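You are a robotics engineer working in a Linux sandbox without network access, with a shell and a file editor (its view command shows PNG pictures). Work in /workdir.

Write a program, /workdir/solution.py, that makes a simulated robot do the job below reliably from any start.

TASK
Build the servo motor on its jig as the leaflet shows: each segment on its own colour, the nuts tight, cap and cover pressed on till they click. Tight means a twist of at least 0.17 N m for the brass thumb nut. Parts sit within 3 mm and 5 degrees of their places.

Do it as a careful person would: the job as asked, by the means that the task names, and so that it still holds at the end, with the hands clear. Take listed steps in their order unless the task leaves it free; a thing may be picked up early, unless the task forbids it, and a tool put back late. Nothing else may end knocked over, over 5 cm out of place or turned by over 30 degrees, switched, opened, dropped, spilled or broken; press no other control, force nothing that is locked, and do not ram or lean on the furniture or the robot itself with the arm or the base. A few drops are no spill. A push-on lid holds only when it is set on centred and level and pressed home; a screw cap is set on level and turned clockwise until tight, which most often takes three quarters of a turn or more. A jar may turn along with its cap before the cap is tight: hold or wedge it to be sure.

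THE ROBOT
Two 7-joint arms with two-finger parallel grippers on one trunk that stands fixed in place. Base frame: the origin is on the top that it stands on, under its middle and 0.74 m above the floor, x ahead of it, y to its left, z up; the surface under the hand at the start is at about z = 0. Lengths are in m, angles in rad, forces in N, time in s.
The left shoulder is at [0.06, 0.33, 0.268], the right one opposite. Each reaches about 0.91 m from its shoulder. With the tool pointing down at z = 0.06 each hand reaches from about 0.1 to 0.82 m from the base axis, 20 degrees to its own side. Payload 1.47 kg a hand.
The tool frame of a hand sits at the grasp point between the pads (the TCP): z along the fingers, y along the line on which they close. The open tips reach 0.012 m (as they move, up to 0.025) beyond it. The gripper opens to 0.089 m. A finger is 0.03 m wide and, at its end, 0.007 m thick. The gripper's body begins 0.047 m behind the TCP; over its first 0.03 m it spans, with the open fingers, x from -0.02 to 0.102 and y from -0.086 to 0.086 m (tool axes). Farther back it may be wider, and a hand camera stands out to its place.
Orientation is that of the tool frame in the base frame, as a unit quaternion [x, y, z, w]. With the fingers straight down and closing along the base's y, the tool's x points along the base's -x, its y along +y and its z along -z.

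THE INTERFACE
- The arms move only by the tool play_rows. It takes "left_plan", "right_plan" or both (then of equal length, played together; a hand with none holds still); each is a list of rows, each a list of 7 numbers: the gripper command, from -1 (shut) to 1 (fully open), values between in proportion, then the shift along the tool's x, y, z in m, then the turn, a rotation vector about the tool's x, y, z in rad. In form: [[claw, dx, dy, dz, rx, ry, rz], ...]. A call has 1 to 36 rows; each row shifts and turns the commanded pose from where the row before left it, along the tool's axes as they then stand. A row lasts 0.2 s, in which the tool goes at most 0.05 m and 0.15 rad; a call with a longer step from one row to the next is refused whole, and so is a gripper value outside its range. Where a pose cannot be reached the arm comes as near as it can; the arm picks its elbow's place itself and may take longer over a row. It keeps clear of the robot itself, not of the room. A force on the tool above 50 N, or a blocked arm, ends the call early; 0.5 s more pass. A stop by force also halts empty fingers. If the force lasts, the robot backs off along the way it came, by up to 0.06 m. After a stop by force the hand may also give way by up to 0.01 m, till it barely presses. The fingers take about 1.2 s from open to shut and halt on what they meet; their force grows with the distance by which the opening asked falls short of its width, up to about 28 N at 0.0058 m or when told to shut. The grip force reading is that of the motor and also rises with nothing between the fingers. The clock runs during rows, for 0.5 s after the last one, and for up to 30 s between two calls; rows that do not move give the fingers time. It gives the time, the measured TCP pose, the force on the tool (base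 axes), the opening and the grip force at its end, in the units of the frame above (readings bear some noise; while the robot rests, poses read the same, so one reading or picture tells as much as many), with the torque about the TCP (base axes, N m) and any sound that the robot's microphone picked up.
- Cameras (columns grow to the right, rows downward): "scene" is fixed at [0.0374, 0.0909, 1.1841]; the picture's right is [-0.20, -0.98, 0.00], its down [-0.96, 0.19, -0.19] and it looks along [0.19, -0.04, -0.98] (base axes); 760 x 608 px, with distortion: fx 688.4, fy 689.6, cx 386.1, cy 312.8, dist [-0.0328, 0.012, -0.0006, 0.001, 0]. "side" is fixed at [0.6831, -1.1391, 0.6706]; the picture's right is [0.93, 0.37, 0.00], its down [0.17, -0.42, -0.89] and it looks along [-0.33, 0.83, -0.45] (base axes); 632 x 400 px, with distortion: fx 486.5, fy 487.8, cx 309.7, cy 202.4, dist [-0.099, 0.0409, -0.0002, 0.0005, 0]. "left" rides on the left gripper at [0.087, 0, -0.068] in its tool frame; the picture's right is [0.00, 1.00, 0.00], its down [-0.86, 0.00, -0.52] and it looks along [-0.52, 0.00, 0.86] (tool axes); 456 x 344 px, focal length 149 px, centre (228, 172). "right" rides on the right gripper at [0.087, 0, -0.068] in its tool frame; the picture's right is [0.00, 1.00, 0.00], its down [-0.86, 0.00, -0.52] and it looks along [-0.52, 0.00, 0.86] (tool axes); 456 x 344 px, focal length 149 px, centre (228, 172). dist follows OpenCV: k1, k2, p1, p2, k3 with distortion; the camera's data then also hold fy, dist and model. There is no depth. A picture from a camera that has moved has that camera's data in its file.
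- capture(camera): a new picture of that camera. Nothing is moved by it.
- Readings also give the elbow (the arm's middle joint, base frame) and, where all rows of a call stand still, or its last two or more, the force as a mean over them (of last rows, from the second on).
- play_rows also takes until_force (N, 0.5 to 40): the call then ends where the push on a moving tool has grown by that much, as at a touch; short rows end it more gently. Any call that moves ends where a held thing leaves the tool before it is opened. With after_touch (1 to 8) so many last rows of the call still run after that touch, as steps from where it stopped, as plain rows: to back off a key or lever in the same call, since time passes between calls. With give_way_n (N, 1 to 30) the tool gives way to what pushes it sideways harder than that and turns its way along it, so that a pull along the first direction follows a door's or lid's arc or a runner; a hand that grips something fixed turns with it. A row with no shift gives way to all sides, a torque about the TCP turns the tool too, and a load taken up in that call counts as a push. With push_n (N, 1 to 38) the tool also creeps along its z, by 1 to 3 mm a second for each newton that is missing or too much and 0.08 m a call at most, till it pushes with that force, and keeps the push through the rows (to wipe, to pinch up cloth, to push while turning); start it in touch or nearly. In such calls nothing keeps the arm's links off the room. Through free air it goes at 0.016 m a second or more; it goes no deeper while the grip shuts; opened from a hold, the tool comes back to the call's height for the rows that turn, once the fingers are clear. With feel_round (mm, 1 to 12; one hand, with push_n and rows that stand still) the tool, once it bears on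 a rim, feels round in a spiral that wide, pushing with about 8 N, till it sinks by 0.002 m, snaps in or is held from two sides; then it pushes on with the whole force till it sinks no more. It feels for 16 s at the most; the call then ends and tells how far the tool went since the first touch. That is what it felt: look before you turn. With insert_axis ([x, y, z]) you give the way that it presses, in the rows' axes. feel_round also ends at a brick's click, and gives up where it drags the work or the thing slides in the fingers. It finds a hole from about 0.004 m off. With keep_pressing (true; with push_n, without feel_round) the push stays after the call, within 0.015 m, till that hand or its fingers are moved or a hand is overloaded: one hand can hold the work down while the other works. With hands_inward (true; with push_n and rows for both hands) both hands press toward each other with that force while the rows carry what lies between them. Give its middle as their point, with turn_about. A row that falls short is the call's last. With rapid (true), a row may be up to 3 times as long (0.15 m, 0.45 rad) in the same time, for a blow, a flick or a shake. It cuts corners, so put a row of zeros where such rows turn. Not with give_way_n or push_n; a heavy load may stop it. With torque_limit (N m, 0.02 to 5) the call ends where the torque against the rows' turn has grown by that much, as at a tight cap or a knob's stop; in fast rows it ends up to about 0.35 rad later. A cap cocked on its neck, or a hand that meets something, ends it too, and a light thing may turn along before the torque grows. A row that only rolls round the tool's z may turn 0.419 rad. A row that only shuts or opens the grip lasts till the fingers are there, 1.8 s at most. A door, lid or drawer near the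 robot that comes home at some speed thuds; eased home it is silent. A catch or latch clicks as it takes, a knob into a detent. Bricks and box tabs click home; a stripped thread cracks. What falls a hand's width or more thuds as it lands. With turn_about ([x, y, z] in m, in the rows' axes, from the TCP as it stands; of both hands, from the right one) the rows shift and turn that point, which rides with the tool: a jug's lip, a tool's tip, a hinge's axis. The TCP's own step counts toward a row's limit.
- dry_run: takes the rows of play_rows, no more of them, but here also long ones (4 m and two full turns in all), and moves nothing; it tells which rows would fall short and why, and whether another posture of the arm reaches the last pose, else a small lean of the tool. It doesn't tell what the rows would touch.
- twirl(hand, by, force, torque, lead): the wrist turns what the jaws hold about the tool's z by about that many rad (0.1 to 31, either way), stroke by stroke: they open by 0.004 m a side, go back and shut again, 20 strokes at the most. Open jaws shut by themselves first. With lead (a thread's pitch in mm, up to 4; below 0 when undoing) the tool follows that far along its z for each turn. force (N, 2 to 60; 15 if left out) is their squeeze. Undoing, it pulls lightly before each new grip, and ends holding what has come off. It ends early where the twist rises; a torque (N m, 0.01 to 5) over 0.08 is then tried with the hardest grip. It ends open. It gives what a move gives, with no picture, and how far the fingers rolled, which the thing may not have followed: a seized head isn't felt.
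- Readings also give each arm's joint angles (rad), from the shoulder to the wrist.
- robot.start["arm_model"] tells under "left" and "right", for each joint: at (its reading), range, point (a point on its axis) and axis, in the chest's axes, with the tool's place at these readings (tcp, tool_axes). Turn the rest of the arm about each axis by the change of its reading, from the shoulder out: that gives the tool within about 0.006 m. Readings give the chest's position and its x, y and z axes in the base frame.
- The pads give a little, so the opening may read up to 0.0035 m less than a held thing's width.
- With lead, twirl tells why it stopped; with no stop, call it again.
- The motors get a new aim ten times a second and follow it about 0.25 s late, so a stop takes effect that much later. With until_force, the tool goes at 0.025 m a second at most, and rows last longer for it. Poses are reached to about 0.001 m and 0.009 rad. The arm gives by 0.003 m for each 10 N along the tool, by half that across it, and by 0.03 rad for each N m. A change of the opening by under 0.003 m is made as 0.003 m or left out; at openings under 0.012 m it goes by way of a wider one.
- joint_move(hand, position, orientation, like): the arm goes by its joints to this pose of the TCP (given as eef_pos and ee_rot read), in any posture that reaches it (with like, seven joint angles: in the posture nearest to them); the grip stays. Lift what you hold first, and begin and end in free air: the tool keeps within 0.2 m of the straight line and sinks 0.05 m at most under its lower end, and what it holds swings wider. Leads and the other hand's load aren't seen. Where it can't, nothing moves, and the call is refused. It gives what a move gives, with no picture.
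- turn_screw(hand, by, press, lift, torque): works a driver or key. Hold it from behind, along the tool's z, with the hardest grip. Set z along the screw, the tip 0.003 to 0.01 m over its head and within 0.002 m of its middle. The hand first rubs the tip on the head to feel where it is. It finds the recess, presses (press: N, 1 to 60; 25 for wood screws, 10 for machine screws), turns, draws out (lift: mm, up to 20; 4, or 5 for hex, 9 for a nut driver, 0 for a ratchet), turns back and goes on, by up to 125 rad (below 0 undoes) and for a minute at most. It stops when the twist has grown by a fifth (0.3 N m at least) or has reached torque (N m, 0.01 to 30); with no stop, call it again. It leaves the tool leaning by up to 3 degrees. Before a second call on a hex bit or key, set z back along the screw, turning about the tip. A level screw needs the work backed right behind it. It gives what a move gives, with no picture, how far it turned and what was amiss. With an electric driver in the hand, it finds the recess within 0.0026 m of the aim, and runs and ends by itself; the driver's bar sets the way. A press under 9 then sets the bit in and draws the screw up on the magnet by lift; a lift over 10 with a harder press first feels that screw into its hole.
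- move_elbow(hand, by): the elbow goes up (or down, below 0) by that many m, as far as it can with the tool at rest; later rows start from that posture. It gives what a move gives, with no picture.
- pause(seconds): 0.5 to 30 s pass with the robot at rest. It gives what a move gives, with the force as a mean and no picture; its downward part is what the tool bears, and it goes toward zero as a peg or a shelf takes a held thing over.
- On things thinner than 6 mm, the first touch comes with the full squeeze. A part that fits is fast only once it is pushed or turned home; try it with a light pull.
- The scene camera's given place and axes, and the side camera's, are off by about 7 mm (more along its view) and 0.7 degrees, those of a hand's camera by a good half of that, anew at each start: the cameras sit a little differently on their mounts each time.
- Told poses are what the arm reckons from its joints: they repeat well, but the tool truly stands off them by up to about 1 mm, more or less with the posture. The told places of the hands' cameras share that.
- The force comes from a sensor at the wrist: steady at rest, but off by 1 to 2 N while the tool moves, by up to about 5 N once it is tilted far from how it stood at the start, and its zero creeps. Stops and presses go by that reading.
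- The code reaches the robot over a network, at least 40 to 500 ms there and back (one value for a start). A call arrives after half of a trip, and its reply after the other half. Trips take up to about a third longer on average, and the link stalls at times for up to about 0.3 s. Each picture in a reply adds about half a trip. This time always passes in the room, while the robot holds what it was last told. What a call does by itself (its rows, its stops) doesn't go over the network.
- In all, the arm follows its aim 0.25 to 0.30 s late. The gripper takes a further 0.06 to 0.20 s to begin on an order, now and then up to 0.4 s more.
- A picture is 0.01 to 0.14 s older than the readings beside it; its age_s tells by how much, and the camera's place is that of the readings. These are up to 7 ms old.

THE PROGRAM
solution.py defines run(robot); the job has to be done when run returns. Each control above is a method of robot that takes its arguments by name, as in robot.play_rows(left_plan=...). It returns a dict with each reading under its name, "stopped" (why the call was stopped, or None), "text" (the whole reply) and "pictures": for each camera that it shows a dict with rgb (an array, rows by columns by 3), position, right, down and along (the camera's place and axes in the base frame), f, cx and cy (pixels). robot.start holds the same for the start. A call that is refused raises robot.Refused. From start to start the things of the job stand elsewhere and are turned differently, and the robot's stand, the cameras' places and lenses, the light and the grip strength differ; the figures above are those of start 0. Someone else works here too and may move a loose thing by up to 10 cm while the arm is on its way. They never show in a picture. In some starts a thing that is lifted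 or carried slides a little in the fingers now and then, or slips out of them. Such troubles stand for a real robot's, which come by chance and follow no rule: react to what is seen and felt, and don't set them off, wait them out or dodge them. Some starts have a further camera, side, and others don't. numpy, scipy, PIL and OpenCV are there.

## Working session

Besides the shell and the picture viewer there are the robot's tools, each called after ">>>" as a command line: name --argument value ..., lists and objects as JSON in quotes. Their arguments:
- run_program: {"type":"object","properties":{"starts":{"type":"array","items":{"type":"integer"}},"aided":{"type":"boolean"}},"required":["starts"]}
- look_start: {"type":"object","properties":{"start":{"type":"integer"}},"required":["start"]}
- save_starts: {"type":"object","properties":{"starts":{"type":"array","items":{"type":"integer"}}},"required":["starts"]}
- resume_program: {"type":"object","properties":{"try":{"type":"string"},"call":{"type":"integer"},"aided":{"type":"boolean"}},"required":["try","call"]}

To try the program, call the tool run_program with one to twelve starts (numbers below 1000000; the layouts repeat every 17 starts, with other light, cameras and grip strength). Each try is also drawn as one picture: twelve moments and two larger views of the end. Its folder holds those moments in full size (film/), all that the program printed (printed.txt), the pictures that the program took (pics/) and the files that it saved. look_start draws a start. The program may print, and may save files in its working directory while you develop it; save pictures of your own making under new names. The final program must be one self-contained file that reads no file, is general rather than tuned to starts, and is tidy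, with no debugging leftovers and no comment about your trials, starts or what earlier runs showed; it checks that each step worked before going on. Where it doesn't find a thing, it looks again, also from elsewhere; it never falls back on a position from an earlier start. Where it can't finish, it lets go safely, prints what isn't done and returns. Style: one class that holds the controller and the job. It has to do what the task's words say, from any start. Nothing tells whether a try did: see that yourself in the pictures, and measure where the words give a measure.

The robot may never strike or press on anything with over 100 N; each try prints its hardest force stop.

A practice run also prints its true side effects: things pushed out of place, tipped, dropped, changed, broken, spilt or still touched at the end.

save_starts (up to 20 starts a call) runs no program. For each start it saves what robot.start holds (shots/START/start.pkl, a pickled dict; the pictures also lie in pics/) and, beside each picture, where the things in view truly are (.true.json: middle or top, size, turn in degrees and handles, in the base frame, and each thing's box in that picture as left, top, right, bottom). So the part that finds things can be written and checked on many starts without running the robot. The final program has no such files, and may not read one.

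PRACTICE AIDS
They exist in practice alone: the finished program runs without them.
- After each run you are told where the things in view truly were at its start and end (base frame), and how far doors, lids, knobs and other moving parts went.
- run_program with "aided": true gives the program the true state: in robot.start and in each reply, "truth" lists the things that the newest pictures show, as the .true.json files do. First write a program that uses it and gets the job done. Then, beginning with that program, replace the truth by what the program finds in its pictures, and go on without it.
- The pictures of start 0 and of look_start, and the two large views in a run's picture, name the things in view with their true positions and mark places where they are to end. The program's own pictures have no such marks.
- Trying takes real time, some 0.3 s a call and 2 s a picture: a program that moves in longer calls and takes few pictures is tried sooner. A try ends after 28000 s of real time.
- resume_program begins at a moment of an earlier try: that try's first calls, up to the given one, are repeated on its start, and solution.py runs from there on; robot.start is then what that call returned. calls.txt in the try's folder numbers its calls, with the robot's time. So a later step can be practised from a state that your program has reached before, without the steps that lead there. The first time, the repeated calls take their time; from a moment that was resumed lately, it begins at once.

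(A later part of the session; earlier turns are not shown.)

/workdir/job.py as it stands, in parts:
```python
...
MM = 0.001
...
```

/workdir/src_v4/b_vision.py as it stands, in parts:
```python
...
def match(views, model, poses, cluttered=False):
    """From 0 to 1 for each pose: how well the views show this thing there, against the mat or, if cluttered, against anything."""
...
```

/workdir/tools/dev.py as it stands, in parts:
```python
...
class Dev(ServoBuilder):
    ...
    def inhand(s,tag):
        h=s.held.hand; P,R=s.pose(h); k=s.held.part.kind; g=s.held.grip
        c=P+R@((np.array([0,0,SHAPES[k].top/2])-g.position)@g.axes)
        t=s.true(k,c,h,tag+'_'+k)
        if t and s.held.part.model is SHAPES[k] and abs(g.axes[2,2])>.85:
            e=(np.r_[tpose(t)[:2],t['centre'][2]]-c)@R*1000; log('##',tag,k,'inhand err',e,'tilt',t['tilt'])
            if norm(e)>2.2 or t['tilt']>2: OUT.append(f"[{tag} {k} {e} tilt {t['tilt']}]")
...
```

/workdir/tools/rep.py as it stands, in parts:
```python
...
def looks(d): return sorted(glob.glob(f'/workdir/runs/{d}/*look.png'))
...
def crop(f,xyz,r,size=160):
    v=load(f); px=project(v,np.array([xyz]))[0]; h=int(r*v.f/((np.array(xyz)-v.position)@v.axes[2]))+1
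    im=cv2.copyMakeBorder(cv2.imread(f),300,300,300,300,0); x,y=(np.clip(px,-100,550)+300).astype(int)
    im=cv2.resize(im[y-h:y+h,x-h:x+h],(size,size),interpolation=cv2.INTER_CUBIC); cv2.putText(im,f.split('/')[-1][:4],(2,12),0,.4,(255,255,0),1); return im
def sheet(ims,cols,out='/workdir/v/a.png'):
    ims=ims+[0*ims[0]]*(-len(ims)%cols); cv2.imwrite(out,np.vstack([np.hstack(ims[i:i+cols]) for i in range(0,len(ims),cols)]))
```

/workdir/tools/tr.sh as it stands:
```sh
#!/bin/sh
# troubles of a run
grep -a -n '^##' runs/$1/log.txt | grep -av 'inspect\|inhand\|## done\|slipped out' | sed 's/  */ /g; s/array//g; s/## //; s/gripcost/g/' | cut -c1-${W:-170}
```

```bash
cd /workdir && chmod +x tools/*.sh; W=200 tools/tr.sh 048_start2021 | tail -32 | grep -av "STEP"; echo; W=200 tools/tr.sh 048_start2023 | tail -62 | grep -av "STEP\|caught"
```

```text
784:take nut left cost 55.7 g 1.0 seat [313. -52.4 120.5]
788:the fingers met something on their way to the nut
808:stock 5 [('nut', '', [412.0, -208.0], 0, 0.31, ''), ('nut', 'L', [423.0, -36.0], 12, 0.26, '')] 2
812:fallen nut call 672 inverted [ 409.7 -209.2 0. ] foot 0 true None
813:take nut right cost 4.9 g 0.0 seat [351. 192. 240.]
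818:the fingers met something on their way to the nut
834:stock 5 [('nut', 'L', [423.0, -36.0], 12, 0.26, ''), ('nut', 'L', [373.0, -14.0], 12, 0.25, '')] 2
842:fallen nut call 697 lying [423. -36. 94.4] foot 12 LOST true None
843:the nut is no longer where it was seen
862:stock 5 [('nut', 'L', [373.0, -14.0], 12, 0.25, ''), ('nut', 'L', [410.0, -195.0], 12, 0.44, '')] 1
866:fallen nut call 717 lying [373. -14. 81.1] foot 12 LOST true None
867:the nut is no longer where it was seen
883:stock 5 [('nut', 'L', [410.0, -195.0], 12, 0.44, ''), ('nut', 'L', [345.0, -45.0], 12, 0.26, '')] 1
887:fallen nut call 734 lying [ 411.6 -203.4 240.5] foot 12 true None
888:take nut right cost 6.9 g 1.8 seat [309. 192. 225.]
895:the fingers did not close on the nut
911:stock 5 [('nut', 'L', [345.0, -45.0], 12, 0.26, ''), ('nut', 'L', [378.0, -29.0], 12, 0.26, '')] 1
912:no hand can take the nut
928:stock 5 [('nut', 'L', [378.0, -29.0], 12, 0.26, ''), ('nut', 'L', [418.0, -137.0], 0, 0.26, '')] 1
932:fallen nut call 771 lying [377.5 -29. 150. ] foot 12 LOST true None
933:the nut is no longer where it was seen
949:stock 5 [('nut', 'L', [378.0, -29.0], 12, 0.26, 'LOST'), ('nut', 'L', [418.0, -137.0], 0, 0.26, '')] 1
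953:fallen nut call 788 lying [ 417.5 -136.5 157.8] foot 0 LOST true None
954:the nut is no longer where it was seen
955:Not done: nut, seal, spacer, pulley, cover, cap, tightening the nuts

296:the yellow segment does not go into its place
301:SLIP yellow segment after 63s foot 125 d_jig 99
303:-> [100.7 33.9 26. ] tilt 147
322:stock 5 [('yellow segment', '', [250.0, 524.0], 0, 0.54, ''), ('yellow segment', 'L', [540.0, 8.0], 0, 0.28, '')] 2
326:fallen yellow segment call 269 upright [547.3 4.8 355. ] foot 0 true (([536., 8., 26.]), 147, 175.0)
327:take yellow segment right cost 12.2 g 0.0 seat [340.3 -31.9 270.3]
332:the fingers met something on their way to the yellow segment
353:stock 5 [('yellow segment', '', [250.0, 524.0], 0, 0.54, ''), ('yellow segment', '', [547.0, 5.0], 0, 0.28, 'LOST')] 1
360:take yellow segment left cost 0.3 g 0.0 seat [339.7 -31.8 270.2]
389:take green segment left cost 5.0 g 1.8 seat [162. 66. 45.]
410:take green segment left cost 0.2 g 0.0 seat [367.3 -15.7 330.2]
437:take red segment left cost 0.2 g 0.0 seat [367.3 16.3 30.2]
475:stock 5 [('yellow segment', '', [547.0, 5.0], 0, 0.28, 'LOST')] 2
533:stock 21 [('yellow segment', '', [586.0, -638.0], 0, 0.27, '')] 11
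540:fallen yellow segment call 455 lying [ 595.2 -637.9 139.3] foot 0 true (([537., 8., 25.]), 143, 175.0)
541:take yellow segment right cost 15.9 g 0.0 seat [372. 192. 225.]
546:the fingers met something on their way to the yellow segment
562:stock 5 [('yellow segment', 'L', [595.0, -662.0], 0, 0.31, '')] 1
566:fallen yellow segment call 476 lying [ 597.9 -663.8 77.8] foot 0 true (([537., 8., 25.]), 143, 175.0)
567:take yellow segment right cost 16.0 g 0.0 seat [372. 192. 225.]
572:the fingers met something on their way to the yellow segment
588:stock 5 [('yellow segment', 'L', [598.0, -664.0], 0, 0.31, 'LOST')] 1
650:stock 21 [('yellow segment', '', [588.0, -593.0], 0, 0.26, '')] 7
657:fallen yellow segment call 561 upright [ 590.5 -596.3 3.5] foot 0 true (([537., 8., 25.]), 143, 175.0)
658:take yellow segment right cost 12.7 g 0.3 seat [339.9 32.1 90.3]
663:the fingers met something on their way to the yellow segment
680:stock 5 [('yellow segment', '', [590.0, -596.0], 0, 0.26, 'LOST')] 1
739:stock 21 [('yellow segment', 'L', [596.0, -650.0], 0, 0.24, '')] 8
746:fallen yellow segment call 644 lying [ 603.4 -645.3 95. ] foot 0 true (([537., 8., 25.]), 143, 175.0)
747:take yellow segment right cost 16.0 g 0.0 seat [372. 192. 225.]
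752:the fingers met something on their way to the yellow segment
769:stock 5 [('yellow segment', '', [615.0, -673.0], 0, 0.31, '')] 1
773:fallen yellow segment call 666 upright [ 617.4 -675.1 281.9] foot 0 true (([537., 8., 25.]), 143, 175.0)
774:take yellow segment right cost 12.6 g 0.3 seat [339.9 32.1 90.3]
781:the fingers did not close on the yellow segment
796:stock 5 [('yellow segment', '', [617.0, -675.0], 0, 0.31, 'LOST')] 1
852:stock 21 [('yellow segment', '', [597.0, -681.0], 0, 0.38, '')] 10
859:fallen yellow segment call 746 upright [ 596.2 -684.6 284.6] foot 0 true (([537., 8., 25.]), 143, 175.0)
860:take yellow segment right cost 12.6 g 0.3 seat [339.9 32.1 90.3]
867:the fingers did not close on the yellow segment
884:stock 5 [('yellow segment', '', [596.0, -685.0], 0, 0.38, 'LOST')] 1
946:stock 21 [('yellow segment', 'L', [602.0, -696.0], 0, 0.25, '')] 12
953:fallen yellow segment call 834 lying [ 599. -698.7 116.8] foot 0 true (([537., 8., 25.]), 143, 175.0)
954:take yellow segment right cost 16.1 g 0.0 seat [372. 192. 225.]
959:the fingers met something on their way to the yellow segment
976:stock 5 [('yellow segment', '', [618.0, -704.0], 0, 0.29, '')] 1
980:fallen yellow segment call 856 upright [ 614.5 -706.5 272.1] foot 0 true (([537., 8., 25.]), 143, 175.0)
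981:take yellow segment right cost 12.6 g 0.3 seat [339.9 32.1 90.3]
988:the fingers did not close on the yellow segment
989:Not done: bearing, yellow segment, ring, rotor, housing, shield, nut, seal, spacer, pulley, cover, cap, tightening the nuts
```

```bash
cd /workdir && W=200 tools/tr.sh 048_start2021 | tail -44 | head -14; cat > tools/t5.py <<'E'
from rep import *
ims=[]
fs=[f for f in looks('048_start2021') if 590<int(f.split('/')[-1][:4])<680]
print([f.split('/')[-1][:4] for f in fs])
for f in fs[-12:][::3]+[fs[-1]]: ims.append(crop(f,np.array([410,-205,10])*MM,.08,300))
ims=ims[:3]+[crop('/workdir/runs/048_start2021/0672_look.png',np.array([410,-205,10])*MM,.06,300)]
fs=[f for f in looks('048_start2023') if 245<int(f.split('/')[-1][:4])<272]
for f in fs[-4:]: ims.append(crop(f,np.array([537,8,20])*MM,.07,300))
sheet(ims,4)
E
python3 tools/t5.py
```

```text
664:stock 5 [('nut', '', [164.0, -434.0], 0, 0.71, ''), ('nut', '', [385.0, -207.0], 0, 0.48, 'LOST'), ('nut', 'L', [346.0, -154.0], 12, 0.25, '')] 1
665:no hand can take the nut
666:==== STEP nut call 544
679:stock 5 [('nut', '', [164.0, -434.0], 0, 0.71, ''), ('nut', '', [385.0, -207.0], 0, 0.48, 'LOST'), ('nut', 'L', [346.0, -154.0], 12, 0.25, 'LOST')] 1
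694:stock 5 [('nut', '', [164.0, -434.0], 0, 0.71, ''), ('nut', '', [385.0, -207.0], 0, 0.48, 'LOST'), ('nut', 'L', [346.0, -154.0], 12, 0.25, 'LOST')] 1
700:take nut right cost 1.9 g 1.8 seat [394.9 -99.7 179.7]
718:caught nut 115.4
737:felt nut -0.7
742:==== STEP nut call 610
757:stock 5 [('nut', 'L', [379.0, -210.0], 0, 0.5, ''), ('nut', '', [412.0, -208.0], 0, 0.31, '')] 1
775:fallen nut call 641 upright [ 385.6 -208. 0. ] foot 0 true None
783:fallen nut call 648 upright [ 385.3 -207.3 0. ] foot 0 true None
784:take nut left cost 55.7 g 1.0 seat [313. -52.4 120.5]
788:the fingers met something on their way to the nut
['0613', '0616', '0619', '0621', '0624', '0627', '0630', '0633', '0636', '0638', '0641', '0648', '0660', '0663', '0665', '0667', '0669', '0672']
```

View /workdir/v/a.png

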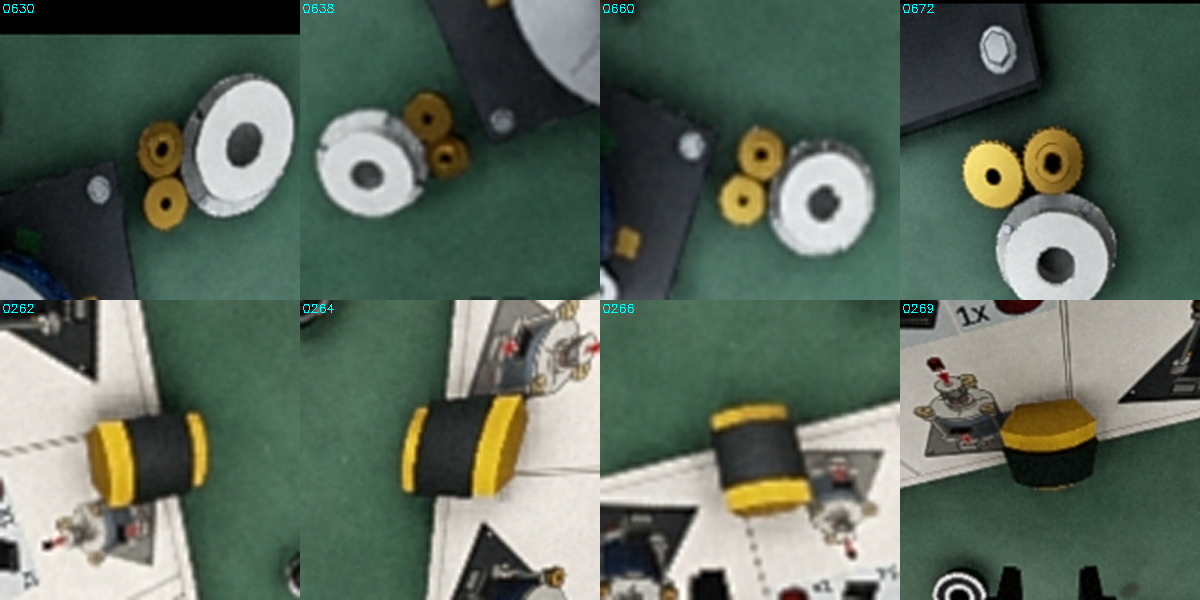

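```bash
cd /workdir && W=230 tools/tr.sh 048_start2020 | grep -av "caught\|felt" | head -60; grep -a -h '^## take' runs/04[278]_start{?,??,20??}/log.txt | awk '{for(i=1;i<=NF;i++) if($i=="cost") c=$(i+1); if(c>7) print c,$3,$4}' | sort -n | tr '\n' ';'
```

```text
80:jig {'right': ([288.9, -99.9, 0.2]), 'left': ([ 289.9, -100.1, 0.2])} {'left': ([ 3.7, 2.1, -2. , -1.4, 1.6, 1.6]), 'right': ([ 0.9, -1.6, 3.5, 3.7, -4.7, -1.6])} ('red', 'yellow', 'green', 'red', 'yellow', 'green') 21 parts
81:==== STEP bearing call 79
86:take bearing left cost 0.1 g 0.0 seat [ 289.9 -100.1 435.2]
117:==== STEP green segment call 108
131:take green segment right cost 1.7 g 0.0 seat [ 316.7 -115.8 330.2]
162:==== STEP red segment call 144
167:take red segment right cost 0.2 g 0.0 seat [316.6 -83.8 30.2]
197:==== STEP yellow segment call 171
202:take yellow segment right cost 0.3 g 0.0 seat [288.8 -67.9 90.2]
240:==== STEP green segment call 204
245:take green segment right cost 0.1 g 0.0 seat [261.1 -84. 150.2]
291:==== STEP red segment call 243
292:no hand can take the red segment
293:==== STEP red segment call 243
309:stock 5 [('red segment', '', [283.0, -64.0], 79, 0.44, '')] 2
313:fallen red segment call 261 lying [285.3 -69.1 173.3] foot 79 true (([317., -85., 54.]), 0, 30.0)
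314:take red segment right cost 5.0 g 1.0 seat [351. 171. 225.]
321:the fingers did not close on the red segment
324:==== STEP red segment call 269
338:stock 5 [('red segment', '', [352.0, -309.0], 0, 0.26, '')] 3
342:fallen red segment call 285 upright [ 351.5 -309. 183.2] foot 0 LOST true (([317., -85., 54.]), 0, 30.0)
343:the red segment is no longer where it was seen
344:==== STEP red segment call 285
357:stock 5 [('red segment', '', [324.0, -127.0], 79, 0.44, '')] 2
361:fallen red segment call 300 upright [ 324.5 -126.5 195. ] foot 79 LOST true (([317., -85., 54.]), 0, 30.0)
362:the red segment is no longer where it was seen
363:==== STEP red segment call 300
377:stock 5 [('red segment', 'L', [300.0, -100.0], 79, 0.26, '')] 2
381:fallen red segment call 316 upright [303. -96. 322.9] foot 79 true (([317., -85., 54.]), 0, 30.0)
389:fallen red segment call 323 lying [300.5 -99.1 24.9] foot 79 true (([317., -85., 54.]), 0, 30.0)
397:fallen red segment call 330 upright [303.1 -93. 463.8] foot 79 true (([317., -85., 54.]), 0, 30.0)
398:take red segment right cost 3.2 g 0.0 seat [330. 108. 135.]
405:the fingers did not close on the red segment
406:==== STEP red segment call 336
419:stock 5 [('red segment', '', [303.0, -93.0], 79, 0.26, 'LOST')] 2
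475:stock 21 [('red segment', '', [160.0, 433.0], 0, 0.27, '')] 8
482:fallen red segment call 409 upright [160. 433. 180.] foot 0 LOST true (([94., 17., 26.]), 0, -14.0)
483:the red segment is no longer where it was seen
484:==== STEP red segment call 409
497:stock 5 [('red segment', '', [160.0, 433.0], 0, 0.27, 'LOST')] 2
550:stock 21 [('red segment', '', [186.0, 412.0], 0, 0.23, '')] 9
557:fallen red segment call 479 upright [185.5 412. 111.4] foot 0 LOST true (([94., 17., 26.]), 0, -14.0)
558:the red segment is no longer where it was seen
559:==== STEP red segment call 479
572:stock 5 [('red segment', '', [186.0, 412.0], 0, 0.23, 'LOST')] 1
627:stock 21 [('red segment', '', [91.0, 18.0], 0, 0.2, '')] 8
635:fallen red segment call 552 upright [ 94.7 17.3 346.5] foot 0 true (([94., 17., 26.]), 0, -14.0)
636:take red segment left cost 12.4 g 2.5 seat [309. 192. 225.]
656:fallen red segment call 571 upright [309.6 191. 224.9] foot 0 true (([310., 191., 26.]), 0, -135.0)
657:take red segment left cost 0.0 g 0.0 seat [ 262.2 -116.2 210.2]
677:==== STEP yellow segment call 588
682:take yellow segment left cost 0.4 g 0.3 seat [ 290. -132.1 270.2]
713:==== STEP ring call 616
719:take ring left cost 0.0 g 0.0 seat [ 289.9 -100.1 120.2]
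741:==== STEP rotor call 638
746:take rotor left cost 0.0 g 0.0 seat [ 289.9 -100.1 120.2]
769:==== STEP housing call 660
778:take housing right cost 0.1 g 0.0 seat [288.9 -99.9 210.2]
785:the fingers did not close on the housing
786:==== STEP housing call 673
7.1 cover left;8.0 cover right;8.7 cover right;12.2 yellow segment;12.4 red segment;12.6 yellow segment;12.6 yellow segment;12.6 yellow segment;12.7 yellow segment;14.6 nut right;15.9 yellow segment;16.0 red segment;16.0 yellow segment;16.0 yellow segment;16.1 yellow segment;16.2 red segment;40.4 nut right;55.7 nut left;
```

```bash
cd /workdir && sed -n '769,812p' runs/048_start2020/log.txt | cut -c1-210; cat tools/plancheck.py
```

```text
## ==== STEP housing call 660
661 t=1134 play_ l [290.  -99.3 359.7] y=120 w=18.3 F=[0.1, 0.0, 0.4]   [1189] 
662 t=1137 joint l [538.6 332.8 359.7] y=-178 w=18.3 F=[0.4, -0.4, 0.1]  [0.3, 0.0, -0.3, 1.7, -0.0, 1.5, 0.0] [1191] 
663 t=1140 joint l [273.5 748.8 360.1] y=-117 w=18.3 F=[0.1, 0.0, 0.3]  [-1.1, -0.0, -0.0, 1.7, -0.0, 1.5, -0.0] [1193] 
664 t=1142 joint r [ 425.5 -335.6  377.3] y=-113 w=22.0 F=[-0.3, -0.5, -0.1]  [0.0, -0.4, -0.0, 2.0, 0.0, 1.5, -1.2] [1194] 
665 t=1144 joint r [186.9 -95.7 360.3] y=17 w=22.0 F=[-0.2, -0.6, -0.2]  [1.1, -0.7, 0.0, 2.3, -0.0, 1.6, -2.4] [1196] 
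666 t=1147 play_ r [187.4 -96.  122.9] y=17 w=22.0 F=[-0.2, -0.6, 0.1]   [1198] 
667 capture right
## inspect housing right shift [-3.1 -1.1] err [-1.1 -0.6]  0
## take housing right cost 0.1 gripcost 0.0 seat [288.9 -99.9 210.2]
668 t=1149 play_ r [187.4 -96.1 123.1] y=17 w=16.8 F=[-0.4, -0.6, -0.2]   [1200] 
669 t=1152 joint r [ 142.6 -110.4  123.3] y=-75 w=16.8 F=[-0.1, -0.4, -0.2]  [1.2, -0.7, 0.0, 3.0, 0.0, 0.9, -0.6] [1202] 
670 t=1152 play_ r [ 142.8 -111.   116.1] y=-75 w=16.8 F=[-0.3, -0.6, 0.0]   [1203] 
671 t=1155 play_ r [ 142.5 -110.6   75.6] y=-75 w=16.8 F=[-0.3, -0.5, 0.0] {'until_force': 6}  [1205] 
672 t=1156 play_ r [ 142.5 -110.6   75.6] y=-75 w=0.0 F=[-0.2, -0.4, -0.1]   [1206] 
673 t=1158 play_ r [ 142.5 -110.6   75.5] y=-75 w=14.8 F=[-0.2, -0.5, -0.1]   [1206] 
## the fingers did not close on the housing
## ==== STEP housing call 673
674 t=1161 play_ r [ 142.7 -110.8  360.1] y=-75 w=14.8 F=[0.0, -0.7, -0.2]   [1208] 
675 t=1163 joint r [ 407.1 -311.8  382.6] y=-159 w=14.8 F=[-0.6, 0.0, -0.1]  [0.1, -0.4, -0.0, 2.0, 0.0, 1.6, -0.3] [1210] 
676 t=1165 joint r [ 272.5 -749.3  360.1] y=117 w=14.8 F=[-0.1, -0.4, -0.2]  [-1.0, -0.0, -0.1, 1.7, -0.0, 1.5, 0.0] [1212] 
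677 t=1167 joint l [495.5 434.6 361.9] y=-166 w=18.3 F=[0.1, -0.1, 0.0]  [-0.2, -0.1, -0.0, 1.8, 0.0, 1.5, 0.0] [1213] 
678 t=1169 joint l [404.8  82.4 361.6] y=144 w=18.3 F=[0.2, -0.1, 0.3]  [0.6, -0.2, -0.0, 1.9, -0.0, 1.5, 0.0] [1214] 
679 t=1171 joint l [ 96.1 -69.7 359.8] y=95 w=18.3 F=[0.5, -0.5, -0.2]  [1.4, -0.3, 0.0, 1.9, 0.0, 1.5, -0.0] [1216] 
680 t=1172 play_ l [ 96.9 -69.7 339.7] y=95 w=18.3 F=[0.3, 0.2, 0.4]   [1216] 
681 capture left
682 t=1174 joint l [135.2 -82.1 339.8] y=49 w=18.3 F=[0.0, 0.1, 0.2]  [1.4, -0.2, 0.0, 1.9, 0.0, 1.4, -0.9] [1219] 
683 capture left
684 t=1178 joint l [ 145.5 -148.3  339.7] y=-31 w=18.3 F=[0.1, -0.1, -0.1]  [1.4, 0.0, 0.0, 1.7, 0.0, 1.4, -2.3] [1222] 
685 t=1180 play_ l [ 144.9 -147.8  199.8] y=-31 w=18.3 F=[0.1, 0.0, -0.3]   [1223] 
686 capture left
687 t=1183 play_ l [ 144.9 -147.   339.8] y=-31 w=18.3 F=[0.4, 0.0, -0.2]   [1225] 
688 t=1187 joint l [ 60.5 -88.4 340.1] y=141 w=18.3 F=[0.0, -0.2, 0.0]  [1.6, -0.2, -0.0, 1.9, -0.0, 1.4, 0.9] [1228] 
689 capture left
## stock 4 [('housing', '', [69.0, -181.0], 0, 0.75, '')] 1
690 t=1190 play_ l [ 60.3 -88.6 360.5] y=141 w=18.3 F=[0.5, 0.0, 0.2]   [1231] 
691 t=1193 joint l [398.1  55.6 360.9] y=175 w=18.3 F=[0.3, -0.1, -0.3]  [0.7, -0.1, 0.0, 1.8, 0.0, 1.5, 0.6] [1233] 
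692 t=1195 joint l [502.2 424.3 360.7] y=-151 w=18.3 F=[0.3, 0.3, 0.1]  [-0.2, -0.1, -0.0, 1.8, -0.0, 1.5, 0.3] [1234] 
693 t=1197 joint l [270.9 748.8 359.4] y=-117 w=18.3 F=[-0.1, -0.1, -0.4]  [-0.9, -0.0, -0.2, 1.7, -0.0, 1.5, 0.0] [1236] 
694 t=1199 joint r [ 385.2 -333.6  390.8] y=-113 w=14.8 F=[-0.1, -0.4, -0.3]  [0.0, -0.5, -0.0, 2.0, -0.0, 1.6, -1.2] [1237] 
695 t=1201 joint r [ 152.5 -158.   359.3] y=16 w=14.8 F=[0.2, -0.4, -0.1]  [1.1, -1.0, -0.0, 2.4, -0.0, 1.7, -2.3] [1238] 
696 t=1204 play_ r [ 152.8 -158.   122.9] y=16 w=14.8 F=[-0.2, -0.6, 0.0]   [1240] 
697 capture right
## fallen housing call 697 upright [  66.7 -180.6    0. ] foot 0  true (array([  68., -180.,   34.]), 0, 18.0)
import sys; sys.path.insert(0,'/workdir/tools')
from off import *
import pickle
cal=pickle.load(open('/workdir/v/survey_cal.pkl','rb')); det={r[0]:r[1] for r in pickle.load(open('/workdir/v/det.pkl','rb'))}; HH=pickle.load(open('/workdir/v/H.pkl','rb'))
class Fake(ServoBuilder):
    def get_bearings(s): s.img=np.full(CELLS+(3,),255,'u1'); s.img[s.room[...,0]<3*MM]=160; s.img[gaps_beside(s.obstacles(),GRID).min(2)<0]=(90,90,90); s.rows=[]
    def clear_hands(s): pass
    def tighten(s): pass
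    def park(s,h): pass
    def sim(s,w,foot):
        pos,ax=hold_pose(w.grip,w.part.pose+(0,0,w.turned)); h=w.hand
        s.now=dict(s.now); s.now[h+'_grip_width']=w.grip.width
        sp,sa=s.station_over(h,w.part,yaw_of(ax))
        if not s.strain(h,sp,sa,0)<4 or sp[2]>SHAPES[w.part.kind].top+.1: print('    station',w.part.kind,sp*1000,round(float(s.strain(h,sp,sa,0)),1),round(yaw_of(sa)/DEG),round(np.arccos(-sa[2,2]),2),'r',round(norm(w.part.pose[:2]-s.arms[h].shoulder[:2]),2))
        s.loose=others(s.loose,w.part); s.held=Record(hand=h,part=w.part,grip=w.grip,sag=0)
        s.aims[h]=(s.hover(h,pos,ax),ax); t=time.time(); gp,ga=hold_pose(w.grip,w.seat,foot); r=s.route(h,gp,ga); t=time.time()-t
        P=np.array([p for p,_ in r]); F=P[:,2]-w.grip.position[2]; bl=s.obstacles(); pts=s.body(h)
        g=min(min(s.gap(p+pts@a.T,bl)) for p,a in r); st=max(s.strain(h,p,a,0) for p,a in r)
        off=gaps_beside(blocks_at(JIG,s.jig[h])[:1],P)[:,0]>.06
        s.rows.append((len(r),(F[off]>.03).sum(),(~off).sum(),t))
        if g<.004 or st>8: print('    route',w.part.kind,h,'gap',round(g*1000),'strain',st,'rows',len(r))
        for a,b,f in zip(P,P[1:],F[1:]): cv2.line(s.img,tuple(cell_of(a)[::-1].tolist()),tuple(cell_of(b)[::-1].tolist()),(0,160,0) if f<.03 else (0,0,255),1)
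        s.held=None
    def fit(s,job):
        parts=s.candidates(job.kind); w=s.plan(parts,job)
        if not w or w.cost>7:
            r=s.plan_relay(parts,job)
            if r and (not w or r.cost<w.cost):
                print('    relay',job.kind,round(r.cost,1)); s.sim(r,.006); r.part.pose=r.seat; s.loose.append(r.part); w=s.plan([r.part],job)
        if not w: print('    NO WAY',job.kind); return
        s.sim(w,job.entry+.008)
        w.part.pose=w.seat; w.part.foot=job.foot; s.built.append(w.part); s.active=w.hand
        h,t,p,a=s.easiest(job,job.touches,job.foot,w.part); c=s.awkwardness(h,p,a,t.width,s.obstacles(w.part))
        if c>8: print('    touch',job.kind,h,round(c,1))
ims=[]
for lay in map(int,sys.argv[1:]) if sys.argv[1:] else range(17):
    b=Fake(Record(start=pickle.load(open(f'/workdir/shots/{lay}/start.pkl','rb')),Refused=KeyError))
    b.jig={h:cal[lay][1] for h in SIDES}; b.colours=[c for c in COLOURS*2]
    b.loose=[Record(kind=t.kind,model=SHAPES[t.kind],pose=t.pose,foot=0,lost=False,seen_by=None,fallen=False,inverted=False,job=None) for t in det[lay]]
    H=HH[lay]
    for block in b.obstacles()[6:]: H[gaps_beside(block[None], GRID)[..., 0] < 20 * MM] = 0
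    b.map_room(H); t=time.time(); print('layout',lay); b.build(); print('  rows,high,jig,t',np.mean(b.rows,0),round(time.time()-t))
    ims.append(b.img[60:400,130:610][::-1,::-1])
cv2.imwrite('/tmp/routes.png',np.vstack([np.hstack(ims[i:i+3]) for i in range(0,min(len(ims)//3*3,6),3)]) if len(ims)>2 else ims[0])
```

```bash
cd /workdir && sed -n '196,300p' runs/048_start2023/log.txt | sed 's/play_ //; s/  */ /g; s/{.until_force.: /u/; s/\[[0-9]*\]//' | cut -c1-150 | awk 'NR<48 || NR>92'; grep -a -h "## over .* inhand" runs/04[278]*/log.txt | sed 's/\[/ /; s/\]/ /' | awk '{n=NF; x=$(n-4);y=$(n-3);z=$(n-2); if (x*x+z*z>6) print}' | sed 's/## over //; s/ inhand err//; s/  */ /g' | tr '\n' ';'
```

```text
169 t=277 r [311.8 15.9 164. ] y=-120 w=24.1 F=[-0.2, 0.3, 0.3]  
## ==== STEP red segment call 169
170 t=278 joint r [230. 106.6 164.2] y=-129 w=24.1 F=[0.0, 0.5, -0.2] [1.0, 0.1, 0.2, 2.1, -0.0, 0.9, 0.3]  
171 t=279 r [230.4 106.8 106. ] y=-129 w=24.1 F=[0.0, 0.1, 0.2]  
172 capture right
## inspect red segment right shift [ 4.8 -1.1] err [-0.2 0.4] -0.2 0
## take red segment right cost 0.2 gripcost 0.0 seat [312.5 -16.1 210.3]
173 t=281 r [230.3 106.7 105.9] y=-129 w=28.1 F=[0.1, 0.2, 0.1]  
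174 t=282 joint r [293.2 176.6 105.1] y=-123 w=28.1 F=[-0.2, 0.4, 0.0] [1.1, 0.4, 0.0, 1.8, -0.0, 0.9, 0.2]  
175 t=283 r [292.9 176.3 95.6] y=-123 w=28.1 F=[-0.4, 0.3, 0.3]  
176 t=286 r [293. 176.2 56. ] y=-123 w=28.1 F=[-0.2, 0.4, 0.4] u6}  
177 t=287 r [292.9 176.2 56. ] y=-123 w=18.2 F=[-0.4, 0.3, 0.5]  
178 capture right
## grasp red segment inhand err [-0.1 0.7 -0.5] tilt 0
179 t=288 r [293.1 176.6 62.7] y=-123 w=18.2 F=[0.3, 0.6, -1.1]  
180 t=289 r [293.4 176.5 80. ] y=-123 w=18.2 F=[-0.2, 0.5, -1.0]  
181 t=297 r [314.6 -19.9 184.1] y=121 w=18.2 F=[-0.2, 0.5, -1.0]  
182 t=297 r [314.8 -19.7 184.1] y=121 w=18.2 F=[-0.1, 0.3, -0.8]  
183 t=298 r [314.4 -20.7 153.9] y=121 w=18.2 F=[0.1, 0.3, -1.0]  
184 t=302 r [314.4 -20.2 93.4] y=121 w=18.2 F=[-0.1, 0.2, -0.8] u6}  
185 capture right
## over red segment inhand err [ 0.4 0.4 -0.1] tilt 0
186 t=305 r [314.9 -19.4 84. ] y=121 w=18.2 F=[-0.1, 0.1, 0.7] u2.5}  row 11: TOUCH
187 t=306 r [314.9 -19.5 83.9] y=121 w=24.1 F=[-0.3, 0.2, 0.5]  
188 capture right
## done red segment [0.5 0.1] dz 0 tilt 0
189 t=307 r [314.8 -19.4 91.5] y=121 w=24.1 F=[-0.1, -0.2, -0.2]  
190 t=309 r [314.5 -20.3 164. ] y=121 w=24.1 F=[0.0, 0.5, -0.1]  
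## ==== STEP yellow segment call 190
191 t=311 r [314.5 -20.8 359.9] y=121 w=24.1 F=[0.1, 0.3, 0.0]  
192 t=314 joint r [ 493.3 -375.5 362.2] y=119 w=24.1 F=[-0.1, 0.2, -0.2] [-0.0, -0.1, -0.1, 1.8, -0.0, 1.5, 1.0]  
193 t=316 joint r [ 272.6 -748.1 359.9] y=117 w=24.1 F=[0.0, 0.7, 0.2] [-1.0, -0.0, -0.1, 1.7, 0.0, 1.5, 0.0]  
194 t=318 joint l [366.6 475.8 384.9] y=-122 w=0.0 F=[0.0, -0.3, -0.5] [-0.4, -0.4, -0.0, 2.0, -0.0, 1.6, 0.6]  
195 t=319 joint l [275.5 282.9 359.5] y=-128 w=0.0 F=[0.2, -0.2, -0.2] [0.2, -0.9, -0.0, 2.3, -0.0, 1.7, 1.1]  
196 t=322 l [275.4 284.3 106.1] y=-128 w=0.0 F=[0.2, -0.4, -0.1]  
197 capture left
## inspect yellow segment left shift [-0.5 1.6] err [-0.5 1.1] 0.3 0
## take yellow segment left cost 0.2 gripcost 0.0 seat [339.7 -31.8 270.2]
198 t=324 l [275.2 284.1 105.6] y=-128 w=28.1 F=[0.3, -0.3, -0.2]  
199 t=326 joint l [324.1 353.8 105.3] y=-172 w=28.1 F=[0.2, -0.5, -0.4] [-0.1, -0.5, -0.0, 2.9, -0.0, 0.8, 0.1]  
200 t=326 l [324.1 353.1 96.5] y=-172 w=28.1 F=[0.2, -0.4, -0.2]  
201 t=329 l [324. 353.3 56.4] y=-172 w=28.1 F=[0.3, -0.3, -0.2] u6}  
202 t=330 l [324. 353.3 56.3] y=-172 w=18.2 F=[0.1, -0.3, -0.2]  
203 capture left
## grasp yellow segment inhand err [ 0.5 0. -0.5] tilt 1
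204 t=332 l [323.5 353.1 62.5] y=-172 w=18.2 F=[0.2, -0.4, -1.3]  
205 t=333 l [323.5 353.5 79.9] y=-172 w=18.2 F=[0.3, -0.4, -1.4]  
240 t=379 l [346.6 -33. 93.8] y=0 w=18.2 F=[0.1, -0.3, -1.5]  
241 t=380 l [342.6 -31. 93.8] y=0 w=18.2 F=[0.2, -0.4, -1.6] u3}  
242 t=382 l [343.1 -31.4 93.3] y=0 w=18.2 F=[0.4, -0.5, -0.3] u2.5}  row 3: TOUCH
## caught yellow segment 37.0
243 t=382 l [342.5 -30.3 95.2] y=0 w=18.2 F=[0.4, -0.4, -1.3]  
244 t=384 l [346.7 -30. 95.7] y=0 w=18.2 F=[0.1, -0.2, -1.4] u3}  
245 t=385 l [346.7 -30.5 93.5] y=0 w=18.2 F=[0.1, -0.5, -0.3] u2.5}  row 5: TOUCH
## caught yellow segment 37.2
## the yellow segment does not go into its place
246 t=386 l [345.8 -29.9 100.3] y=0 w=18.2 F=[0.1, -0.3, -1.5]  
247 t=388 l [346.1 -30. 213.5] y=0 w=18.2 F=[0.1, -0.2, -1.5]  
248 t=391 l [435.4 -25.8 180.9] y=4 w=0.0 F=[0.1, -0.3, -0.1]  row 8: the held thing left the tool heard: thud
249 t=393 pause r [ 272.7 -747.5 359.9] y=117 w=24.1 F=[0.4, 0.5, 0.5]  
green segment -13.8 1. 11. tilt 3;green segment -13.6 1.3 10.7 tilt 2;housing 0.3 2.1 5.2 tilt 2;housing 2.1 -0.4 4.4 tilt 4;green segment 0.6 0.2 5.7 tilt 1;housing -0.6 1.3 3.4 tilt 1;pulley -0.2 -0.9 3.3 tilt 0;yellow segment -2.8 -0.3 12. tilt 7;green segment -1.8 0.7 4.8 tilt 0;green segment 1. -2.6 11.9 tilt 1;yellow segment -0.9 0.3 4.4 tilt 1;bearing 0.5 0. 9.6 tilt 0;yellow segment 0.9 0.5 2.9 tilt 0;green segment 3.5 1.8 12.5 tilt 0;
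```

```bash
cd /workdir && sed -n '243,272p' runs/048_start2023/log.txt | sed 's/play_ //; s/  */ /g; s/{.until_force.: /u/; s/\[[0-9]*\]//' | cut -c1-150; grep -a -l "over green segment inhand err \[-13" runs/04[278]*/log.txt; ls runs/048_start2023/*segment.png | xargs -n1 basename | tr '\n' ' '
```

```text
206 t=341 l [359.9 25.9 183.9] y=20 w=18.2 F=[0.3, -0.3, -1.4]  
207 t=343 l [344. -31.7 184.1] y=0 w=18.2 F=[0.3, -0.2, -1.4]  
208 t=343 l [344.3 -31.6 184.2] y=0 w=18.2 F=[0.4, -0.2, -1.3]  
209 t=344 l [344.1 -31.5 146. ] y=0 w=18.2 F=[0.1, -0.5, -1.2]  
210 t=348 l [344.5 -31.5 93.7] y=0 w=18.2 F=[0.1, -0.2, -1.3] u6}  
211 capture left
## over yellow segment inhand err [0.9 0.5 2.9] tilt 0
212 t=350 l [344.5 -31.7 87.4] y=0 w=18.2 F=[0.1, -0.4, 0.1] u2.5}  row 8: TOUCH
## caught yellow segment 31.1
213 t=351 l [344.2 -31.7 90.1] y=0 w=18.2 F=[0.1, -0.3, -1.5]  
214 t=351 l [345.3 -32.1 89.5] y=0 w=18.2 F=[0.2, -0.5, -1.5] u3}  
215 t=353 l [345.6 -32.2 87.6] y=0 w=18.2 F=[0.1, -0.4, -0.1] u2.5}  row 5: TOUCH
## caught yellow segment 31.3
216 t=354 l [345.5 -31.8 90.1] y=0 w=18.2 F=[0.0, -0.3, -1.5]  
217 t=355 l [343.8 -31.9 90.7] y=0 w=18.2 F=[1.8, -1.0, -1.4] u3}  
218 t=356 l [343.8 -31.7 89.7] y=0 w=18.2 F=[1.1, -0.7, -1.2] u2.5}  row 3: TOUCH
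## caught yellow segment 33.4
219 t=357 l [343.8 -31.8 92.2] y=0 w=18.2 F=[2.7, -1.7, -2.3]  
220 t=358 l [344.8 -32.4 92.3] y=-0 w=18.2 F=[0.1, -0.4, -1.5] u3}  
221 t=360 l [344.9 -32.3 87.3] y=-0 w=18.2 F=[0.2, -0.3, -0.1] u2.5}  row 7: TOUCH
## caught yellow segment 31.0
222 t=360 l [345.4 -32.6 90. ] y=-0 w=18.2 F=[-0.3, 0.2, -1.4]  
223 t=361 l [344.1 -31. 91. ] y=0 w=18.2 F=[0.5, -1.5, -1.4] u3}  
224 t=362 l [344.3 -31. 89.3] y=0 w=18.2 F=[0.8, -0.9, -1.2] u2.5}  row 3: TOUCH
## caught yellow segment 33.0
225 t=363 l [344.2 -31.1 91.9] y=0 w=18.2 F=[0.6, -0.8, -1.8]  
226 t=364 l [343.8 -32.1 91.8] y=0 w=18.2 F=[0.9, 0.3, -2.1] u3}  
227 t=366 l [344. -32.3 87.5] y=-0 w=18.2 F=[0.2, 0.5, -0.1] u2.5}  row 7: TOUCH
## caught yellow segment 31.2
228 t=367 l [343.9 -32.3 90. ] y=0 w=18.2 F=[0.9, 1.5, -1.7]  
runs/042_start0/log.txt
0111_grasp_green_segment.png 0164_over_green_segment.png 0167_done_green_segment.png 0178_grasp_red_segment.png 0185_over_red_segment.png 0188_done_red_segment.png 0203_grasp_yellow_segment.png 0211_over_yellow_segment.png 0303_grasp_yellow_segment.png 0311_over_yellow_segment.png 0314_done_yellow_segment.png 0326_grasp_green_segment.png 0344_grasp_green_segment.png 0351_over_green_segment.png 0354_done_green_segment.png 0365_grasp_red_segment.png 0372_over_red_segment.png 0375_done_red_segment.png 
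```

```bash
cd /workdir && cat > tools/t5.py <<'E'
from rep import *
pairs=[]
for f in sorted(glob.glob('/workdir/runs/04[278]*/log.txt')):
    L=open(f,errors='ignore').read().split('\n'); d=f.split('/')[-2]
    for i,l in enumerate(L):
        m=re.match(r'## (grasp|over) (.*) inhand err \[(.*)\] tilt (\d+)',l)
        if m:
            n=int(L[i-1].split()[0]); g=f'/workdir/runs/{d}/{n:04d}_{m[1]}_{m[2].replace(" ","_")}.png'; e=np.array(m[3].split(),float)
            if m[1]=='grasp': last=(g,e,m[2])
            elif last and last[2]==m[2]: pairs.append((last[0],g,m[2],last[1],e,int(m[4]))); last=None
pickle.dump(pairs,open('/workdir/v/pairs.pkl','wb')); print(len(pairs))
sl=[p for p in pairs if np.hypot(*(p[4]-p[3])[[0,2]])>2.5]; ims=[]
for p in sl[:14]:
    for g in p[:2]:
        im=cv2.resize(cv2.imread(g)[130:290,148:308],(200,200),interpolation=cv2.INTER_CUBIC); ims.append(im)
    cv2.putText(ims[-1],str((p[4]-p[3]).round()),(2,12),0,.4,(255,255,0),1)
sheet(ims,6)
E
python3 tools/t5.py
```

```text
288
```

View /workdir/v/a.png

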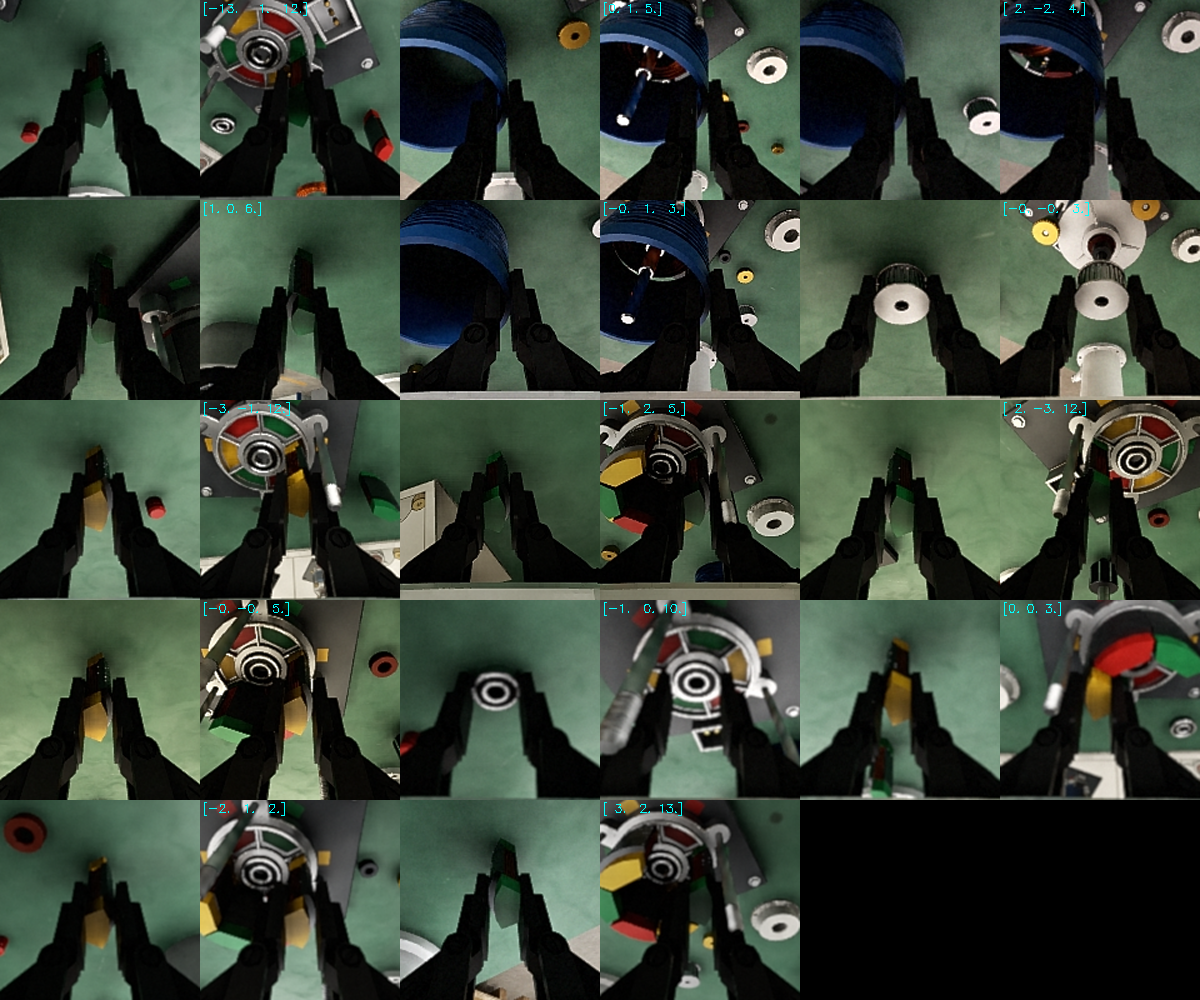

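```bash
cd /workdir && grep -a -n "cannot carry\|REFUSED\|cannot turn\|was stopped" runs/04[78]*/log.txt | cut -c1-260; n=$(grep -a -n "cannot carry" runs/048_start2026/log.txt | head -1 | cut -d: -f1); sed -n "$((n-19)),$((n+8))p" runs/048_start2026/log.txt | sed 's/play_ //; s/  */ /g; s/{.until_force.: /u/; s/\[[0-9]*\]//' | cut -c1-330
```

```text
runs/047_start2009/log.txt:324:## the left arm cannot carry the green segment there
runs/047_start2009/log.txt:331:## the left arm cannot carry the green segment there
runs/048_start2026/log.txt:257:## the left arm cannot carry the green segment there
runs/048_start2026/log.txt:264:## the left arm cannot carry the green segment there
runs/048_start2026/log.txt:270:## the left arm cannot carry the green segment there
runs/048_start3001/log.txt:394:## the left arm cannot turn the ring over
runs/048_start3001/log.txt:397:308 play_rows REFUSED row 1 steps farther than a row can; nothing moved {}
runs/048_start3001/log.txt:399:309 play_rows REFUSED row 1 steps farther than a row can; nothing moved {}
runs/048_start3001/log.txt:401:310 play_rows REFUSED row 1 steps farther than a row can; nothing moved {}
runs/048_start3001/log.txt:403:311 play_rows REFUSED row 1 steps farther than a row can; nothing moved {}
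runs/048_start3001/log.txt:405:312 play_rows REFUSED row 1 steps farther than a row can; nothing moved {}
runs/048_start3001/log.txt:407:313 play_rows REFUSED row 1 steps farther than a row can; nothing moved {}
runs/048_start3001/log.txt:409:314 play_rows REFUSED row 1 steps farther than a row can; nothing moved {}
runs/048_start3001/log.txt:451:315 play_rows REFUSED row 1 steps farther than a row can; nothing moved {}
runs/048_start3010/log.txt:502:## the left arm was stopped: stopped in row 3 (left hand): the force on the tool passed its limit at 50 N (the readings are from after the stop); the commanded pose is now the measured one
runs/048_start3010/log.txt:663:## the left arm was stopped: stopped in row 3 (left hand): the force on the tool passed its limit at 50 N (the readings are from after the stop); the commanded pose is now the measured one
203 t=404 joint l [165.4 140. 360.1] y=1 w=24.0 F=[-0.5, 0.7, 0.4] [1.1, -0.9, -0.0, 2.3, 0.0, 1.7, -2.1]  
204 t=407 l [165.6 139.6 106. ] y=1 w=24.0 F=[-0.8, 0.7, 0.4]  
205 capture left
## inspect green segment left shift [0.2 0.8] err [-0.8 0.3] 0.1 0
## take green segment left cost 4.0 gripcost 0.0 seat [ 367.3 -165.9 689.9]
206 t=409 l [165.5 139.7 106.2] y=1 w=28.1 F=[-0.7, 0.6, 0.5]  
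207 t=410 l [165.6 139.8 131. ] y=1 w=28.1 F=[-0.6, 0.8, 0.3]  
208 t=415 joint l [ 75.1 142.4 131.7] y=137 w=28.1 F=[-0.5, 0.7, 0.2] [1.5, -1.1, 0.0, 3.1, 0.0, 1.1, 0.7]  
209 t=416 l [ 75.4 142.5 95.9] y=137 w=28.1 F=[-0.7, 0.6, 0.4]  
210 t=420 l [ 75.8 142. 56.2] y=137 w=28.1 F=[-0.6, 0.6, 0.4] u6}  
211 t=421 l [ 75.7 142.3 56.1] y=137 w=18.0 F=[-1.0, 0.6, 0.7]  
212 capture left
## grasp green segment inhand err [ 0.8 0.2 -0.5] tilt 1
213 t=423 l [ 75.3 142.3 62.9] y=137 w=18.0 F=[-0.7, 0.7, -0.6]  
214 t=425 l [ 75.5 142.6 80.1] y=137 w=18.0 F=[-0.7, 0.5, -0.5]  
215 t=433 l [ 380.5 -123. 184.2] y=60 w=18.0 F=[-0.8, 0.8, -0.8]  left hand out of reach, approached as far as the arm can: row 32 (row 32: joint 1 at its end (1 is at the shoulder); short by 0.015 m and 0.0 rad)
216 t=434 l [ 380.6 -122.6 184.3] y=60 w=18.0 F=[-0.7, 0.8, -0.8]  left hand out of reach, approached as far as the arm can: row 1 (row 1: joint 1 at its end (1 is at the shoulder); short by 0.006 m and 0.0 rad)
217 t=436 l [ 380.5 -123.4 184.3] y=60 w=18.0 F=[-0.5, 1.1, -1.1]  left hand out of reach, approached as far as the arm can: row 1 (row 1: joint 1 at its end (1 is at the shoulder); short by 0.006 m and 0.0 rad)
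218 t=437 l [ 380.4 -123.7 184.7] y=60 w=18.0 F=[-0.7, 0.9, -0.8]  left hand out of reach, approached as far as the arm can: row 1 (row 1: joint 1 at its end (1 is at the shoulder); short by 0.006 m and 0.0 rad)
## the left arm cannot carry the green segment there
219 t=439 l [ 380.7 -123.3 191.5] y=60 w=18.0 F=[-0.7, 0.5, -0.8]  
220 t=440 l [ 382.6 -123.4 209. ] y=60 w=18.0 F=[-0.6, 0.7, -0.8]  
221 t=442 l [ 382.4 -123.5 208.9] y=60 w=18.0 F=[-0.7, 0.6, -0.9]  left hand out of reach, approached as far as the arm can: row 1 (row 1: joint 1 at its end (1 is at the shoulder); short by 0.006 m and 0.017 rad)
222 t=444 l [ 393.3 -122.1 201.5] y=61 w=18.0 F=[-0.8, 0.9, -0.9]  left hand out of reach, approached as far as the arm can: row 3 (row 3: joint 1 at its end (1 is at the shoulder); short by 0.021 m and 0.0 rad)
223 t=445 l [ 393.1 -122.5 201.8] y=61 w=18.0 F=[-0.8, 0.7, -0.9]  left hand out of reach, approached as far as the arm can: row 1 (row 1: joint 1 at its end (1 is at the shoulder); short by 0.004 m and 0.017 rad)
224 t=447 l [ 394.4 -122.3 200.8] y=61 w=18.0 F=[-0.7, 0.9, -1.0]  left hand out of reach, approached as far as the arm can: row 1 (row 1: joint 1 at its end (1 is at the shoulder); short by 0.004 m and 0.017 rad)
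## the left arm cannot carry the green segment there
225 t=448 l [ 394.1 -121.4 208.4] y=61 w=18.0 F=[-0.6, 0.7, -0.8]  
```

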